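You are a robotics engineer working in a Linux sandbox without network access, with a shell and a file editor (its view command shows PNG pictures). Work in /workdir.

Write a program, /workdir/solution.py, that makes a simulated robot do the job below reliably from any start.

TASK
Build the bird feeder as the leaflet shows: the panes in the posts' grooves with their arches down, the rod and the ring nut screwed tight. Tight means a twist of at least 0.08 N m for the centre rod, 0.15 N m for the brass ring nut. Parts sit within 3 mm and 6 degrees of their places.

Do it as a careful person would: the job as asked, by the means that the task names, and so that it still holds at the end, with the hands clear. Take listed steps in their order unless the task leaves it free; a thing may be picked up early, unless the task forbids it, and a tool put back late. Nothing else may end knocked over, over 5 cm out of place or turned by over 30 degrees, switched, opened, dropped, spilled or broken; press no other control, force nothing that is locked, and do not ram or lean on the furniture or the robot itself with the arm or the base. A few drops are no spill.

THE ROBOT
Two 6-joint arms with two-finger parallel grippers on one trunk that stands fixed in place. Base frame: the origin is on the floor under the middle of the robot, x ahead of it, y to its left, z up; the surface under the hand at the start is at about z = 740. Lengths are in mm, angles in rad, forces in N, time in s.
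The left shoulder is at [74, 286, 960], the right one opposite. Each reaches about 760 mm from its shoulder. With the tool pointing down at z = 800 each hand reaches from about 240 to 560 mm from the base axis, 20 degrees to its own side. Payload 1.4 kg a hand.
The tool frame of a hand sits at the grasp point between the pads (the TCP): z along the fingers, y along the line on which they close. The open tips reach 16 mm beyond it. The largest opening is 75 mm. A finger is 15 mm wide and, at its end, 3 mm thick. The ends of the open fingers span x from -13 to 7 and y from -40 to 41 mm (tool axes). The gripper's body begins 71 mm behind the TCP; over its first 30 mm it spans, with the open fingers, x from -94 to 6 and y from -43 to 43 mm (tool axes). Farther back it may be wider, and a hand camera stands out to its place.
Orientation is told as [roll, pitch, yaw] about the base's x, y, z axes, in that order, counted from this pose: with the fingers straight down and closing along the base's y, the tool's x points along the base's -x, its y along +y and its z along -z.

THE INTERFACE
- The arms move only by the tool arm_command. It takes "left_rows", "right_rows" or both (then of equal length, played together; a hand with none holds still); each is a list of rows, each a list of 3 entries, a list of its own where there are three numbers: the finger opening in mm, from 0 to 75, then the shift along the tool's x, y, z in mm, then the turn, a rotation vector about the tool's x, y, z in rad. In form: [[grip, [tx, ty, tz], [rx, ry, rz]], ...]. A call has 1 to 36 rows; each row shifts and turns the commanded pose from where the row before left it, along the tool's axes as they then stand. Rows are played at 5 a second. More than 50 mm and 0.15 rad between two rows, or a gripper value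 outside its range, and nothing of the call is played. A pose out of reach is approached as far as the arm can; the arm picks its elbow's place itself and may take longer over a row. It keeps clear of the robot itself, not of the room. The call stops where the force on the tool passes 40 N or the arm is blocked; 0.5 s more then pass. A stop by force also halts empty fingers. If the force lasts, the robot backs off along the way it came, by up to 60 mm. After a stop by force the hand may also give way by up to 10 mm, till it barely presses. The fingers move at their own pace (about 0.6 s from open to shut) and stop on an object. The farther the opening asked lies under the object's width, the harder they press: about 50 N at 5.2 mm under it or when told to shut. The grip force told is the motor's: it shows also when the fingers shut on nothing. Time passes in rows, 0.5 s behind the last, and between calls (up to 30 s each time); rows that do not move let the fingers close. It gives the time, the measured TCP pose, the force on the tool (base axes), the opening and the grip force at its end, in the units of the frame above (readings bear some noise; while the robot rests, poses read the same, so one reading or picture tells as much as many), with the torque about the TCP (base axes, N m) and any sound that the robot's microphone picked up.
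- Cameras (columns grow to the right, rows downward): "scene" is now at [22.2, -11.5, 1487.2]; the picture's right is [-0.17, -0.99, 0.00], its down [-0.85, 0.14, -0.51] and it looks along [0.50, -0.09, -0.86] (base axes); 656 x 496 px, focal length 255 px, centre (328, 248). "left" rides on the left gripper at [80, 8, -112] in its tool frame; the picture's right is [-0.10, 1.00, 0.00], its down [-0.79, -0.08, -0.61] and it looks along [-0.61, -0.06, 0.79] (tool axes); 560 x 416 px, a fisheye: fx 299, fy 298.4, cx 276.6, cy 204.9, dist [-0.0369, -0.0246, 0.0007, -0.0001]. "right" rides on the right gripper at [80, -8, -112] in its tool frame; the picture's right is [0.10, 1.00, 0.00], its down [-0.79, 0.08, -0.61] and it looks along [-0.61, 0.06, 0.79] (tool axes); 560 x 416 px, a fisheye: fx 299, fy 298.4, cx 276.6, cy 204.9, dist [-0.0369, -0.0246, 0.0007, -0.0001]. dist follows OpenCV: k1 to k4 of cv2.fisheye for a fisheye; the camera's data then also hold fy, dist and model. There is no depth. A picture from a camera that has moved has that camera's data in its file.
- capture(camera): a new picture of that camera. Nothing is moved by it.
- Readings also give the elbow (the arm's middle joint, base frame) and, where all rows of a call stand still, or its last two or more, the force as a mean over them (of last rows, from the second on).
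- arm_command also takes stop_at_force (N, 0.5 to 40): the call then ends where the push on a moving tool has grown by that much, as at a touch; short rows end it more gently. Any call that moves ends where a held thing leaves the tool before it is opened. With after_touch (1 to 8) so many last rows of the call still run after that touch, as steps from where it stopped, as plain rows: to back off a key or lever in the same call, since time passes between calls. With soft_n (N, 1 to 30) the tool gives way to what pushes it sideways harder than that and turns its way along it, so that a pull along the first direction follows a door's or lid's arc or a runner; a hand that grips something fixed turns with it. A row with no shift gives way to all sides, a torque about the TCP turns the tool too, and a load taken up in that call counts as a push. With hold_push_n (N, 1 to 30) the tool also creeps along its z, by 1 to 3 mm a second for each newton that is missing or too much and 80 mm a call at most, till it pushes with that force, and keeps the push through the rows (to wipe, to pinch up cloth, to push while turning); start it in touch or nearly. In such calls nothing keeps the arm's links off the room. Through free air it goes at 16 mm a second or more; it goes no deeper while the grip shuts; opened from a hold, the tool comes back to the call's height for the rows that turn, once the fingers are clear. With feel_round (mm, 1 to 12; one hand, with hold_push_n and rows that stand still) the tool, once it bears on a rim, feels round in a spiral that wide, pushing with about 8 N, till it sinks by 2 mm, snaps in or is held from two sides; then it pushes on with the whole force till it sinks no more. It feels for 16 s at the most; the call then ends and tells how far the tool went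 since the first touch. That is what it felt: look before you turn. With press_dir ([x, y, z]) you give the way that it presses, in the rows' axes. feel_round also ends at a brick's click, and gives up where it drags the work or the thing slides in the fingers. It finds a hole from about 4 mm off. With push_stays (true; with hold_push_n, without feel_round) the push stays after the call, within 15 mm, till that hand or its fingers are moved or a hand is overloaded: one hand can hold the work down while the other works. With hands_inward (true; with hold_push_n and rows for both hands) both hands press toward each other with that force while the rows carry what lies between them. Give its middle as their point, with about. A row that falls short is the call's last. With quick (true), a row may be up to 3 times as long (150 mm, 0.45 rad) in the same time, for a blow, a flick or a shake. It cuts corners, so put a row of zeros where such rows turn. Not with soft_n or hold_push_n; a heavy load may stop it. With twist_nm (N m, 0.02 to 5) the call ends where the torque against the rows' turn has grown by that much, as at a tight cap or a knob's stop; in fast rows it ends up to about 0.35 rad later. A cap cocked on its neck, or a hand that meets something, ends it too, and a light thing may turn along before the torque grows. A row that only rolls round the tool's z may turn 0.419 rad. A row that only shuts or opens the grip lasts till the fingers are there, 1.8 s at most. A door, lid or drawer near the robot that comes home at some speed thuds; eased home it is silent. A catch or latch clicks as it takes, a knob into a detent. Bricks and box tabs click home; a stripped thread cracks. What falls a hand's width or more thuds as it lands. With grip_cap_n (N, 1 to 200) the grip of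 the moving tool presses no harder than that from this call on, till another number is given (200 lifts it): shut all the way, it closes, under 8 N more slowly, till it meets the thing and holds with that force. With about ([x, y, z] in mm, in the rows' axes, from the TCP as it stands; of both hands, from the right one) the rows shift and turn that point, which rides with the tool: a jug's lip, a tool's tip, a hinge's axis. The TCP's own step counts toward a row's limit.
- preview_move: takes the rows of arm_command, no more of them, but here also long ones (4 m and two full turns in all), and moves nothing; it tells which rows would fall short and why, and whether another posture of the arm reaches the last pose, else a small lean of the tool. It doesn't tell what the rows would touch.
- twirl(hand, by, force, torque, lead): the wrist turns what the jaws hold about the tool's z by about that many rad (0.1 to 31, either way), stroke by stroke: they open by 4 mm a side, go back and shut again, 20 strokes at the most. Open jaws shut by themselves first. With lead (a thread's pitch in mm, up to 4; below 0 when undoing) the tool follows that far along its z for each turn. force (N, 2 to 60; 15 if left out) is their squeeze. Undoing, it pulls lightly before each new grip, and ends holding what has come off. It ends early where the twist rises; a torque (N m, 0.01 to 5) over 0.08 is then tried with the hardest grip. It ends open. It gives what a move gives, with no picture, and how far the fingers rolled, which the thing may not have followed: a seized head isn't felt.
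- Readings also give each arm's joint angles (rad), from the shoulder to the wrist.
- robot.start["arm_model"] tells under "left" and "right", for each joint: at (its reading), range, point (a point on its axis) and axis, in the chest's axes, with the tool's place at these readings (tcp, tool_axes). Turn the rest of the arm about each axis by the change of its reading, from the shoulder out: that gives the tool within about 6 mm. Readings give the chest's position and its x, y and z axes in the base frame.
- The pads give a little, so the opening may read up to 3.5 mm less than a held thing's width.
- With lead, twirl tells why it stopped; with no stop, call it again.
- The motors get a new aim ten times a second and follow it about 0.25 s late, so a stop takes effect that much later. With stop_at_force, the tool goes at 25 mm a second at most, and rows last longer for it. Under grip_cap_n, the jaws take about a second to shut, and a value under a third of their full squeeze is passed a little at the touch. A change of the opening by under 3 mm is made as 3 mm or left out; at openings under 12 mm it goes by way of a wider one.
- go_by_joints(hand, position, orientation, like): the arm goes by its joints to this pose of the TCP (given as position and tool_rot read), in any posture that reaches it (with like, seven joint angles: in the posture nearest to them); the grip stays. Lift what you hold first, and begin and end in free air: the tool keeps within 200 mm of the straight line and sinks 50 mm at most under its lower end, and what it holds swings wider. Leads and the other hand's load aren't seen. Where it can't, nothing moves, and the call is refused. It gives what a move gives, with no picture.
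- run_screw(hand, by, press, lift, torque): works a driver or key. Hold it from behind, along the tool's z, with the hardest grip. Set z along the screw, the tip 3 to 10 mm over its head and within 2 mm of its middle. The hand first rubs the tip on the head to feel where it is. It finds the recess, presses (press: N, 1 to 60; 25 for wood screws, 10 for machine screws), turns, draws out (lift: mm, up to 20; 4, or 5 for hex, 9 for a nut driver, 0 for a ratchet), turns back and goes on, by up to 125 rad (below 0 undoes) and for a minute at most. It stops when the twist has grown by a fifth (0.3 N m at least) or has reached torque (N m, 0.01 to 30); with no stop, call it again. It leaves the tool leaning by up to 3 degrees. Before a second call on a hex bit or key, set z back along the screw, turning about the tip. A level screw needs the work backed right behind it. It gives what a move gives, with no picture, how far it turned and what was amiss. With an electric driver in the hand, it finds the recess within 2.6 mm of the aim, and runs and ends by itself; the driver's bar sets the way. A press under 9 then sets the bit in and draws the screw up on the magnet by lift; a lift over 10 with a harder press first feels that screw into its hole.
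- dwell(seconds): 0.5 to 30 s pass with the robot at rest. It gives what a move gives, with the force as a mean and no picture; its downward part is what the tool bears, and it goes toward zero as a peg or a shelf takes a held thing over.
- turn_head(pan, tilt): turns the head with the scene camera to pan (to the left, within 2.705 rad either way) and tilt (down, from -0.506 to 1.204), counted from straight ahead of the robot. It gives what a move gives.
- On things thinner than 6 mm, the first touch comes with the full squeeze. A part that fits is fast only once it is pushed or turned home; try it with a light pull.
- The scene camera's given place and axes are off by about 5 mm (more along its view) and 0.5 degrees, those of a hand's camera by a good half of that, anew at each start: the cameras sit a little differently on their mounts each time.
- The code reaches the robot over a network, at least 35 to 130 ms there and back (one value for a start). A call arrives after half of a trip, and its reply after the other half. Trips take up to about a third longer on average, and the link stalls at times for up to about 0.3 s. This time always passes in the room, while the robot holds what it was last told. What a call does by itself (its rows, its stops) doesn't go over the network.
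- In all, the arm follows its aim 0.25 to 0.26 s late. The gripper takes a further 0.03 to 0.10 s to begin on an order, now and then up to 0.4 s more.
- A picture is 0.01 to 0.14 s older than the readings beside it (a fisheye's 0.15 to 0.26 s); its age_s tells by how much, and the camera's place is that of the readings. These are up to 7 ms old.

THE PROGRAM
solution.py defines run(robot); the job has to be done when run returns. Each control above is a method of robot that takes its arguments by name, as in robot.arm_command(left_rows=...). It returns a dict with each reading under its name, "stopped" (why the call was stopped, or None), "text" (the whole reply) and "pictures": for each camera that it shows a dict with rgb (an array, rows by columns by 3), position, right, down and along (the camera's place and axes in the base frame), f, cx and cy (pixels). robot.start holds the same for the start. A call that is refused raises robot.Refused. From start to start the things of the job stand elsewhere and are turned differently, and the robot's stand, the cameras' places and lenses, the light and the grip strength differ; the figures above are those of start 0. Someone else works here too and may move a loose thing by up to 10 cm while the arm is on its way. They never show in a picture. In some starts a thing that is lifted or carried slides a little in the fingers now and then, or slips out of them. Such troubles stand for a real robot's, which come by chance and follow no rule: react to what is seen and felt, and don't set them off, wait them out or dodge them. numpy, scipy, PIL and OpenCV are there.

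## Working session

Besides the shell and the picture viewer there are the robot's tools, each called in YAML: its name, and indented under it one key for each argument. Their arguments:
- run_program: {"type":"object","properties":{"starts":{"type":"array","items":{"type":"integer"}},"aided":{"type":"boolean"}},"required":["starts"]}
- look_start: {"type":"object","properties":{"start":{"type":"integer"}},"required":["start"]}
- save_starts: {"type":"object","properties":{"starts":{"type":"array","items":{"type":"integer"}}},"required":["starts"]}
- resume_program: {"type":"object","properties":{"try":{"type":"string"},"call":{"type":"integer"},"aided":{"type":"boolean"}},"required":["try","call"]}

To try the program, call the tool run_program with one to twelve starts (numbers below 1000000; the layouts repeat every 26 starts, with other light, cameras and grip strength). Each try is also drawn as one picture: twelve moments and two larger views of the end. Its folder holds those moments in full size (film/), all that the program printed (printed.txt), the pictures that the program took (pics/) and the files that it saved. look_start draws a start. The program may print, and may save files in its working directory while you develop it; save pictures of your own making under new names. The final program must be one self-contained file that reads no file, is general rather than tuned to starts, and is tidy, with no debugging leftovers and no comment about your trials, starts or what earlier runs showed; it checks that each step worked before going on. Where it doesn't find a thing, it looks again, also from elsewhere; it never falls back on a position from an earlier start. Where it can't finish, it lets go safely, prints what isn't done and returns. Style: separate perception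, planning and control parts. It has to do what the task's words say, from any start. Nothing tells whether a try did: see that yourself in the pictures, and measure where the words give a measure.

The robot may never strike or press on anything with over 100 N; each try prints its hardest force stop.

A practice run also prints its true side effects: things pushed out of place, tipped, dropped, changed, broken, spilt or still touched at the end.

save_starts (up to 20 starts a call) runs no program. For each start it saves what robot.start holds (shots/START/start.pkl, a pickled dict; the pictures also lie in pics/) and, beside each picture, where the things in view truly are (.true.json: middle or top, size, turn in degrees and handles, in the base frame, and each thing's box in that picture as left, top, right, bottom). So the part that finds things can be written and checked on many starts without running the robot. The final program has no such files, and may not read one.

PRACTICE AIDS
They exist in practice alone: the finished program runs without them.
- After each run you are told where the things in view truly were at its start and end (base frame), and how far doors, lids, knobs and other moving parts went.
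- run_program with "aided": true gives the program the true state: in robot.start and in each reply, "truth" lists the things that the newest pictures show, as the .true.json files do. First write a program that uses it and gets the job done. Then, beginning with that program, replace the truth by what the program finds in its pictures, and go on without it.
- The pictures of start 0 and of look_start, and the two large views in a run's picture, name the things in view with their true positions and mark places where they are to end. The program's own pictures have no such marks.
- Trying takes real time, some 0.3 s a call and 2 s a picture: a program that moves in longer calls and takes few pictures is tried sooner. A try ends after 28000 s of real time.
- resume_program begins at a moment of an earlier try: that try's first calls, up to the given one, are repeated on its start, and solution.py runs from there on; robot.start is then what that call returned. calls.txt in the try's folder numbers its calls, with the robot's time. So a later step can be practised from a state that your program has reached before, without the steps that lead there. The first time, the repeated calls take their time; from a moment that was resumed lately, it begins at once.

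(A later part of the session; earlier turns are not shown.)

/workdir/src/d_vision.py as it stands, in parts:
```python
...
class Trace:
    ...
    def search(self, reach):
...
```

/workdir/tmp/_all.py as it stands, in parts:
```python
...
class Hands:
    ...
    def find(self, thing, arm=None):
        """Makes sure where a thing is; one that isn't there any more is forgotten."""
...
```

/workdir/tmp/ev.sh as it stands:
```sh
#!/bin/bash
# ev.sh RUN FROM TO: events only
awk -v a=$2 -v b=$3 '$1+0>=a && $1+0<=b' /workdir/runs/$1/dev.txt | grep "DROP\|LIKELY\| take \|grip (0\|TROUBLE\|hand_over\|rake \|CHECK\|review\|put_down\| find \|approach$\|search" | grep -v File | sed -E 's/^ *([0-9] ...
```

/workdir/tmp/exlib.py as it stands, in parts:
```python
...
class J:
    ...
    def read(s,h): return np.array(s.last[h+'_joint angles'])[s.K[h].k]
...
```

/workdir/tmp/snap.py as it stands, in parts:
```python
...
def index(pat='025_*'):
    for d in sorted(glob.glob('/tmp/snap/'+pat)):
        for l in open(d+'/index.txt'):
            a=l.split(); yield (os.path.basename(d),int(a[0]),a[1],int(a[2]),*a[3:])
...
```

run_program:
  starts: [8,9,10,11,12,13]

```text
start 8: the program ran to its end; ended at 2982 s after 1253 calls; force stops 1, the hardest at 40 N; side effects: none; picture: runs/029_start8/film.png
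truly, at the start (base frame, mm): feeder base middle [431.0, -68.0, 759.0], turned -174.0 degrees; seed cone middle [316.0, -578.0, 759.0], turned 11.0 degrees; grooved post middle [416.0, -366.0, 806.0], turned 90.0 degrees; feeder pane middle [414.0, -464.0, 793.0], turned -90.0 degrees; green perch middle [421.0, -262.0, 764.0], turned -90.0 degrees; grooved post middle [462.0, -366.0, 806.0], turned 90.0 degrees; feeder pane middle [454.0, -464.0, 793.0], turned -90.0 degrees; green perch middle [324.0, -437.0, 745.0], turned 32.0 degrees; grooved post middle [508.0, -366.0, 806.0], turned 90.0 degrees; feeder pane middle [494.0, -464.0, 793.0], turned -90.0 degrees; green perch middle [650.0, -188.0, 745.0], turned 35.0 degrees; grooved post middle [554.0, -366.0, 806.0], turned 90.0 degrees; feeder pane middle [534.0, -464.0, 793.0], turned -90.0 degrees; green perch middle [342.0, -283.0, 745.0], turned 105.0 degrees; top frame middle [463.0, 133.0, 746.0], turned -75.0 degrees; blue water cup middle [570.0, 254.0, 757.0], turned 99.0 degrees
truly, at the end (base frame, mm): feeder base middle [327.0, -4.0, 759.0], turned 180.0 degrees; seed cone middle [532.0, 116.0, 759.0], turned -122.0 degrees; grooved post middle [238.0, 448.0, 748.0], turned 39.0 degrees; feeder pane middle [279.0, 300.0, 741.0], turned -165.0 degrees; green perch middle [421.0, -262.0, 764.0], turned -90.0 degrees; grooved post middle [476.0, -365.0, 807.0], turned 90.0 degrees; feeder pane middle [266.0, -314.0, 741.0], turned -11.0 degrees; green perch middle [592.0, 457.0, 745.0], turned -74.0 degrees; grooved post middle [272.0, 181.0, 748.0], turned -37.0 degrees; feeder pane middle [546.0, -2.0, 741.0], turned -8.0 degrees; green perch middle [650.0, -188.0, 745.0], turned 35.0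 degrees; grooved post middle [625.0, -365.0, 748.0], turned 117.0 degrees; feeder pane middle [516.0, -677.0, 741.0], turned 119.0 degrees; green perch middle [309.0, -166.0, 745.0], turned 5.0 degrees; top frame middle [458.0, 221.0, 746.0], turned -75.0 degrees; blue water cup middle [325.0, 160.0, 757.0], turned -69.0 degrees
pane:ok1@62 pane:ok2@105 pane:ok1@169 pane:FAIL@213(the fingers shut to 0 mm on the pane) post:FAIL@390(no clear way for the left arm) post:FAIL@495(the left arm stopped: out of reach) perch:ok1@617 perch:ok2@678 frame:ok1@739 washer:FAIL@798(the perch isn't where it was) nut:ok2@920 cup:ok2@1006 cone:ok1@1051 roof:ok2@1097 rod:FAIL@1135(the rod isn't where it was)
calls 1253 sim 2982 wait 2889 cpu 537

start 9: the program ran to its end; ended at 3114 s after 1418 calls; force stops 0; side effects: none; picture: runs/029_start9/film.png
truly, at the start (base frame, mm): feeder base middle [407.0, 35.0, 759.0], turned 90.0 degrees; seed cone middle [319.0, -409.0, 759.0], turned -35.0 degrees; grooved post middle [466.0, -266.0, 806.0], turned 90.0 degrees; feeder pane middle [464.0, -364.0, 793.0], turned -90.0 degrees; green perch middle [344.0, -193.0, 745.0], turned -179.0 degrees; grooved post middle [512.0, -266.0, 806.0], turned 90.0 degrees; feeder pane middle [504.0, -364.0, 793.0], turned -90.0 degrees; green perch middle [348.0, -295.0, 745.0], turned -137.0 degrees; grooved post middle [558.0, -266.0, 806.0], turned 90.0 degrees; feeder pane middle [544.0, -364.0, 793.0], turned -90.0 degrees; green perch middle [619.0, 34.0, 745.0], turned -93.0 degrees; grooved post middle [604.0, -266.0, 806.0], turned 90.0 degrees; feeder pane middle [584.0, -364.0, 793.0], turned -90.0 degrees; green perch middle [732.0, -122.0, 745.0], turned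 -43.0 degrees; top frame middle [495.0, 256.0, 746.0], turned -90.0 degrees; blue water cup middle [303.0, 197.0, 757.0], turned -11.0 degrees
truly, at the end (base frame, mm): feeder base middle [335.0, 4.0, 759.0], turned 91.0 degrees; seed cone middle [343.0, -397.0, 759.0], turned 5.0 degrees; grooved post middle [588.0, 179.0, 748.0], turned -174.0 degrees; feeder pane middle [512.0, 34.0, 741.0], turned 3.0 degrees; green perch middle [335.0, -181.0, 745.0], turned -180.0 degrees; grooved post middle [367.0, -516.0, 748.0], turned -35.0 degrees; feeder pane middle [250.0, -359.0, 741.0], turned 172.0 degrees; green perch middle [340.0, -291.0, 745.0], turned -123.0 degrees; grooved post middle [558.0, -266.0, 806.0], turned 90.0 degrees; feeder pane middle [507.0, 465.0, 741.0], turned 159.0 degrees; green perch middle [222.0, -231.0, 745.0], turned -81.0 degrees; grooved post middle [604.0, -266.0, 806.0], turned 90.0 degrees; feeder pane middle [573.0, -481.0, 741.0], turned -44.0 degrees; green perch middle [257.0, 564.0, 745.0], turned -138.0 degrees; top frame middle [386.0, 43.0, 782.0], turned -156.0 degrees; blue water cup middle [432.0, 215.0, 757.0], turned 150.0 degrees
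pane:ok6@38 pane:ok1@158 pane:ok1@234 pane:FAIL@288(the fingers shut to 0 mm on the pane) post:ok1@413 post:ok1@485 perch:ok1@554 perch:FAIL@637(the right arm stopped: out of reach) frame:FAIL@741(no frame is to be found) washer:ok1@1141 nut:ok1@1175 cup:ok1@1221 cone:ok1@1285 roof:ok1@1320 rod:ok1@1369
calls 1418 sim 3114 wait 2955 cpu 424

start 10: the program ran to its end; ended at 1648 s after 698 calls; force stops 0; side effects: feeder perch is still touched; picture: runs/029_start10/film.png
truly, at the start (base frame, mm): feeder base middle [539.0, -44.0, 759.0], turned 85.0 degrees; seed cone middle [677.0, -559.0, 759.0], turned 52.0 degrees; grooved post middle [416.0, -366.0, 806.0], turned 90.0 degrees; feeder pane middle [414.0, -464.0, 793.0], turned -90.0 degrees; green perch middle [625.0, -439.0, 745.0], turned -16.0 degrees; grooved post middle [462.0, -366.0, 806.0], turned 90.0 degrees; feeder pane middle [454.0, -464.0, 793.0], turned -90.0 degrees; green perch middle [797.0, -257.0, 745.0], turned -93.0 degrees; grooved post middle [508.0, -366.0, 806.0], turned 90.0 degrees; feeder pane middle [494.0, -464.0, 793.0], turned -90.0 degrees; green perch middle [246.0, -319.0, 745.0], turned -132.0 degrees; grooved post middle [554.0, -366.0, 806.0], turned 90.0 degrees; feeder pane middle [534.0, -464.0, 793.0], turned -90.0 degrees; green perch middle [292.0, -500.0, 745.0], turned -87.0 degrees; top frame middle [459.0, 163.0, 746.0], turned -86.0 degrees; blue water cup middle [292.0, 105.0, 757.0], turned 62.0 degrees
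truly, at the end (base frame, mm): feeder base middle [339.0, 1.0, 759.0], turned 91.0 degrees; seed cone middle [677.0, -559.0, 759.0], turned 52.0 degrees; grooved post middle [444.0, 229.0, 748.0], turned -64.0 degrees; feeder pane middle [538.0, 154.0, 741.0], turned -151.0 degrees; green perch middle [626.0, -440.0, 745.0], turned -16.0 degrees; grooved post middle [525.0, -330.0, 748.0], turned 92.0 degrees; feeder pane middle [475.0, -339.0, 758.0], turned -129.0 degrees; green perch middle [712.0, -257.0, 745.0], turned -103.0 degrees; grooved post middle [569.0, -374.0, 775.0], turned -122.0 degrees; feeder pane middle [505.0, -344.0, 761.0], turned 151.0 degrees; green perch middle [578.0, -212.0, 813.0], turned 90.0 degrees; grooved post middle [619.0, -346.0, 754.0], turned 118.0 degrees; feeder pane middle [338.0, -332.0, 741.0], turned 8.0 degrees; green perch middle [292.0, -500.0, 745.0], turned -87.0 degrees; top frame middle [238.0, 369.0, 746.0], turned 94.0 degrees; blue water cup middle [315.0, 194.0, 757.0], turned -5.0 degrees
Trying again: no free place for the perch
Trying again: no free place for the perch
Trying again: no free place for the perch
Trying again: no free place for the perch
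Trying again: no free place for the perch
pane:ok1@78 pane:FAIL@121(the fingers shut to 0 mm on the pane) pane:FAIL@249(the fingers shut to 0 mm on the pane) pane:ok1@418 post:ok2@470 post:FAIL@557(the post wasn't seen in front of the fingers) perch:FAIL@663(no free place for the perch) no put-down
Trying again: no free place for the perch
Trying again: no free place for the perch
Trying again: no free place for the perch
Trying again: no free place for the perch
Trying again: no free place for the perch
clear: <run_path>.Trouble: no free place for the perch
calls 698 sim 1648 wait 1536 cpu 334

start 11: the program ran to its end; ended at 2676 s after 1111 calls; force stops 0; side effects: none; picture: runs/029_start11/film.png
truly, at the start (base frame, mm): feeder base middle [462.0, 135.0, 759.0], turned 89.0 degrees; seed cone middle [310.0, -275.0, 759.0], turned -149.0 degrees; grooved post middle [416.0, -166.0, 806.0], turned 90.0 degrees; feeder pane middle [414.0, -264.0, 793.0], turned -90.0 degrees; green perch middle [325.0, -97.0, 745.0], turned 138.0 degrees; grooved post middle [462.0, -166.0, 806.0], turned 90.0 degrees; feeder pane middle [454.0, -264.0, 793.0], turned -90.0 degrees; green perch middle [506.0, -397.0, 745.0], turned 122.0 degrees; grooved post middle [508.0, -166.0, 806.0], turned 90.0 degrees; feeder pane middle [494.0, -264.0, 793.0], turned -90.0 degrees; green perch middle [307.0, 180.0, 745.0], turned -71.0 degrees; grooved post middle [554.0, -166.0, 806.0], turned 90.0 degrees; feeder pane middle [534.0, -264.0, 793.0], turned -90.0 degrees; green perch middle [691.0, -139.0, 745.0], turned 9.0 degrees; top frame middle [366.0, 375.0, 746.0], turned -31.0 degrees; blue water cup middle [582.0, 399.0, 757.0], turned -151.0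 degrees
truly, at the end (base frame, mm): feeder base middle [333.0, 132.0, 759.0], turned 89.0 degrees; seed cone middle [319.0, -269.0, 759.0], turned 152.0 degrees; grooved post middle [499.0, -131.0, 748.0], turned 86.0 degrees; feeder pane middle [507.0, 209.0, 741.0], turned 169.0 degrees; green perch middle [325.0, -109.0, 745.0], turned 141.0 degrees; grooved post middle [247.0, -199.0, 748.0], turned -48.0 degrees; feeder pane middle [442.0, -217.0, 769.0], turned -92.0 degrees; green perch middle [506.0, -397.0, 745.0], turned 122.0 degrees; grooved post middle [508.0, -166.0, 806.0], turned 90.0 degrees; feeder pane middle [179.0, -507.0, 741.0], turned 141.0 degrees; green perch middle [321.0, -352.0, 745.0], turned -27.0 degrees; grooved post middle [554.0, -179.0, 806.0], turned 90.0 degrees; feeder pane middle [388.0, -510.0, 741.0], turned 123.0 degrees; green perch middle [221.0, -126.0, 745.0], turned 45.0 degrees; top frame middle [315.0, 386.0, 746.0], turned -60.0 degrees; blue water cup middle [474.0, 198.0, 761.0], turned 113.0 degrees
pane:ok1@47 pane:FAIL@90(the fingers shut to 0 mm on the pane) pane:FAIL@220(the fingers shut to 0 mm on the pane) pane:FAIL@344(the pane is out of reach) post:FAIL@449(the post is out of reach) post:FAIL@475(the right arm stopped: out of reach) perch:ok1@546 perch:FAIL@595(no clear way for the right arm) frame:ok1@646 washer:ok1@703 nut:FAIL@751(no clear way for the right arm) cup:ok2@795 cone:ok1@888 roof:ok1@940 rod:FAIL@989(the rod is out of reach)
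calls 1111 sim 2676 wait 2542 cpu 526

start 12: the program ran to its end; ended at 2900 s after 1279 calls; force stops 0; side effects: none; picture: runs/029_start12/film.png
truly, at the start (base frame, mm): feeder base middle [540.0, 94.0, 759.0], turned -90.0 degrees; seed cone middle [306.0, -241.0, 759.0], turned 171.0 degrees; grooved post middle [466.0, -216.0, 806.0], turned 90.0 degrees; feeder pane middle [464.0, -314.0, 793.0], turned -90.0 degrees; green perch middle [369.0, -128.0, 745.0], turned -101.0 degrees; grooved post middle [512.0, -216.0, 806.0], turned 90.0 degrees; feeder pane middle [504.0, -314.0, 793.0], turned -90.0 degrees; green perch middle [663.0, 96.0, 745.0], turned 85.0 degrees; grooved post middle [558.0, -216.0, 806.0], turned 90.0 degrees; feeder pane middle [544.0, -314.0, 793.0], turned -90.0 degrees; green perch middle [556.0, -112.0, 764.0], turned -90.0 degrees; grooved post middle [604.0, -216.0, 806.0], turned 90.0 degrees; feeder pane middle [584.0, -314.0, 793.0], turned -90.0 degrees; green perch middle [751.0, -92.0, 745.0], turned 122.0 degrees; top frame middle [544.0, 310.0, 746.0], turned -93.0 degrees; blue water cup middle [728.0, 76.0, 757.0], turned 73.0 degrees
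truly, at the end (base frame, mm): feeder base middle [335.0, -6.0, 759.0], turned -91.0 degrees; seed cone middle [382.0, 428.0, 759.0], turned -151.0 degrees; grooved post middle [510.0, 96.0, 748.0], turned 5.0 degrees; feeder pane middle [342.0, 214.0, 741.0], turned -7.0 degrees; green perch middle [234.0, 266.0, 745.0], turned -118.0 degrees; grooved post middle [247.0, -389.0, 748.0], turned -135.0 degrees; feeder pane middle [320.0, 528.0, 741.0], turned -138.0 degrees; green perch middle [686.0, 100.0, 745.0], turned 111.0 degrees; grooved post middle [558.0, -216.0, 806.0], turned 90.0 degrees; feeder pane middle [344.0, 322.0, 741.0], turned 166.0 degrees; green perch middle [557.0, -112.0, 764.0], turned -90.0 degrees; grooved post middle [604.0, -216.0, 806.0], turned 90.0 degrees; feeder pane middle [267.0, 412.0, 741.0], turned -150.0 degrees; green perch middle [751.0, -92.0, 745.0], turned 122.0 degrees; top frame middle [352.0, 4.0, 778.0], turned -175.0 degrees; blue water cup middle [475.0, 249.0, 757.0], turned 115.0 degrees
pane:ok2@52 pane:ok1@134 pane:ok1@187 pane:ok4@240 post:ok1@356 post:ok1@419 perch:FAIL@500(the perch is out of reach) perch:ok1@512 frame:FAIL@554(no frame is to be found) washer:FAIL@955(the washer is out of reach) nut:ok3@957 cup:ok1@1039 cone:ok1@1075 roof:ok1@1126 rod:FAIL@1175(the rod is out of reach)
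calls 1279 sim 2900 wait 2758 cpu 388

start 13: the program ran to its end; ended at 2573 s after 1085 calls; force stops 0; side effects: none; picture: runs/029_start13/film.png
truly, at the start (base frame, mm): feeder base middle [435.0, 44.0, 759.0], turned -12.0 degrees; seed cone middle [564.0, -513.0, 759.0], turned 20.0 degrees; grooved post middle [416.0, -266.0, 806.0], turned 90.0 degrees; feeder pane middle [414.0, -364.0, 793.0], turned -90.0 degrees; green perch middle [276.0, -143.0, 745.0], turned -95.0 degrees; grooved post middle [462.0, -266.0, 806.0], turned 90.0 degrees; feeder pane middle [454.0, -364.0, 793.0], turned -90.0 degrees; green perch middle [653.0, -231.0, 745.0], turned -143.0 degrees; grooved post middle [508.0, -266.0, 806.0], turned 90.0 degrees; feeder pane middle [494.0, -364.0, 793.0], turned -90.0 degrees; green perch middle [652.0, -26.0, 745.0], turned 121.0 degrees; grooved post middle [554.0, -266.0, 806.0], turned 90.0 degrees; feeder pane middle [534.0, -364.0, 793.0], turned -90.0 degrees; green perch middle [658.0, -392.0, 745.0], turned -49.0 degrees; top frame middle [366.0, 250.0, 746.0], turned -71.0 degrees; blue water cup middle [561.0, 263.0, 757.0], turned -164.0 degrees
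truly, at the end (base frame, mm): feeder base middle [329.0, 0.0, 759.0], turned 0.0 degrees; seed cone middle [335.0, -442.0, 759.0], turned 48.0 degrees; grooved post middle [209.0, 126.0, 748.0], turned -31.0 degrees; feeder pane middle [453.0, -275.0, 758.0], turned -91.0 degrees; green perch middle [276.0, -194.0, 745.0], turned 177.0 degrees; grooved post middle [514.0, -227.0, 748.0], turned 88.0 degrees; feeder pane middle [272.0, -283.0, 741.0], turned -42.0 degrees; green perch middle [219.0, 292.0, 745.0], turned -173.0 degrees; grooved post middle [483.0, 270.0, 748.0], turned -8.0 degrees; feeder pane middle [554.0, 459.0, 741.0], turned -147.0 degrees; green perch middle [652.0, -26.0, 745.0], turned 121.0 degrees; grooved post middle [632.0, -254.0, 748.0], turned 105.0 degrees; feeder pane middle [521.0, 116.0, 741.0], turned -6.0 degrees; green perch middle [658.0, -392.0, 745.0], turned -49.0 degrees; top frame middle [368.0, 224.0, 746.0], turned -38.0 degrees; blue water cup middle [477.0, 453.0, 757.0], turned -60.0 degrees
pane:ok3@63 pane:FAIL@155(no clear way for the left arm) pane:ok2@205 pane:FAIL@307(list index out of range) post:ok2@318 post:ok6@392 perch:ok1@523 perch:FAIL@586(the left arm stopped: out of reach) frame:ok1@642 washer:ok1@698 nut:ok1@733 cup:ok3@789 cone:ok1@909 roof:ok1@946 rod:FAIL@981(the rod is out of reach)
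calls 1085 sim 2573 wait 2541 cpu 424
```

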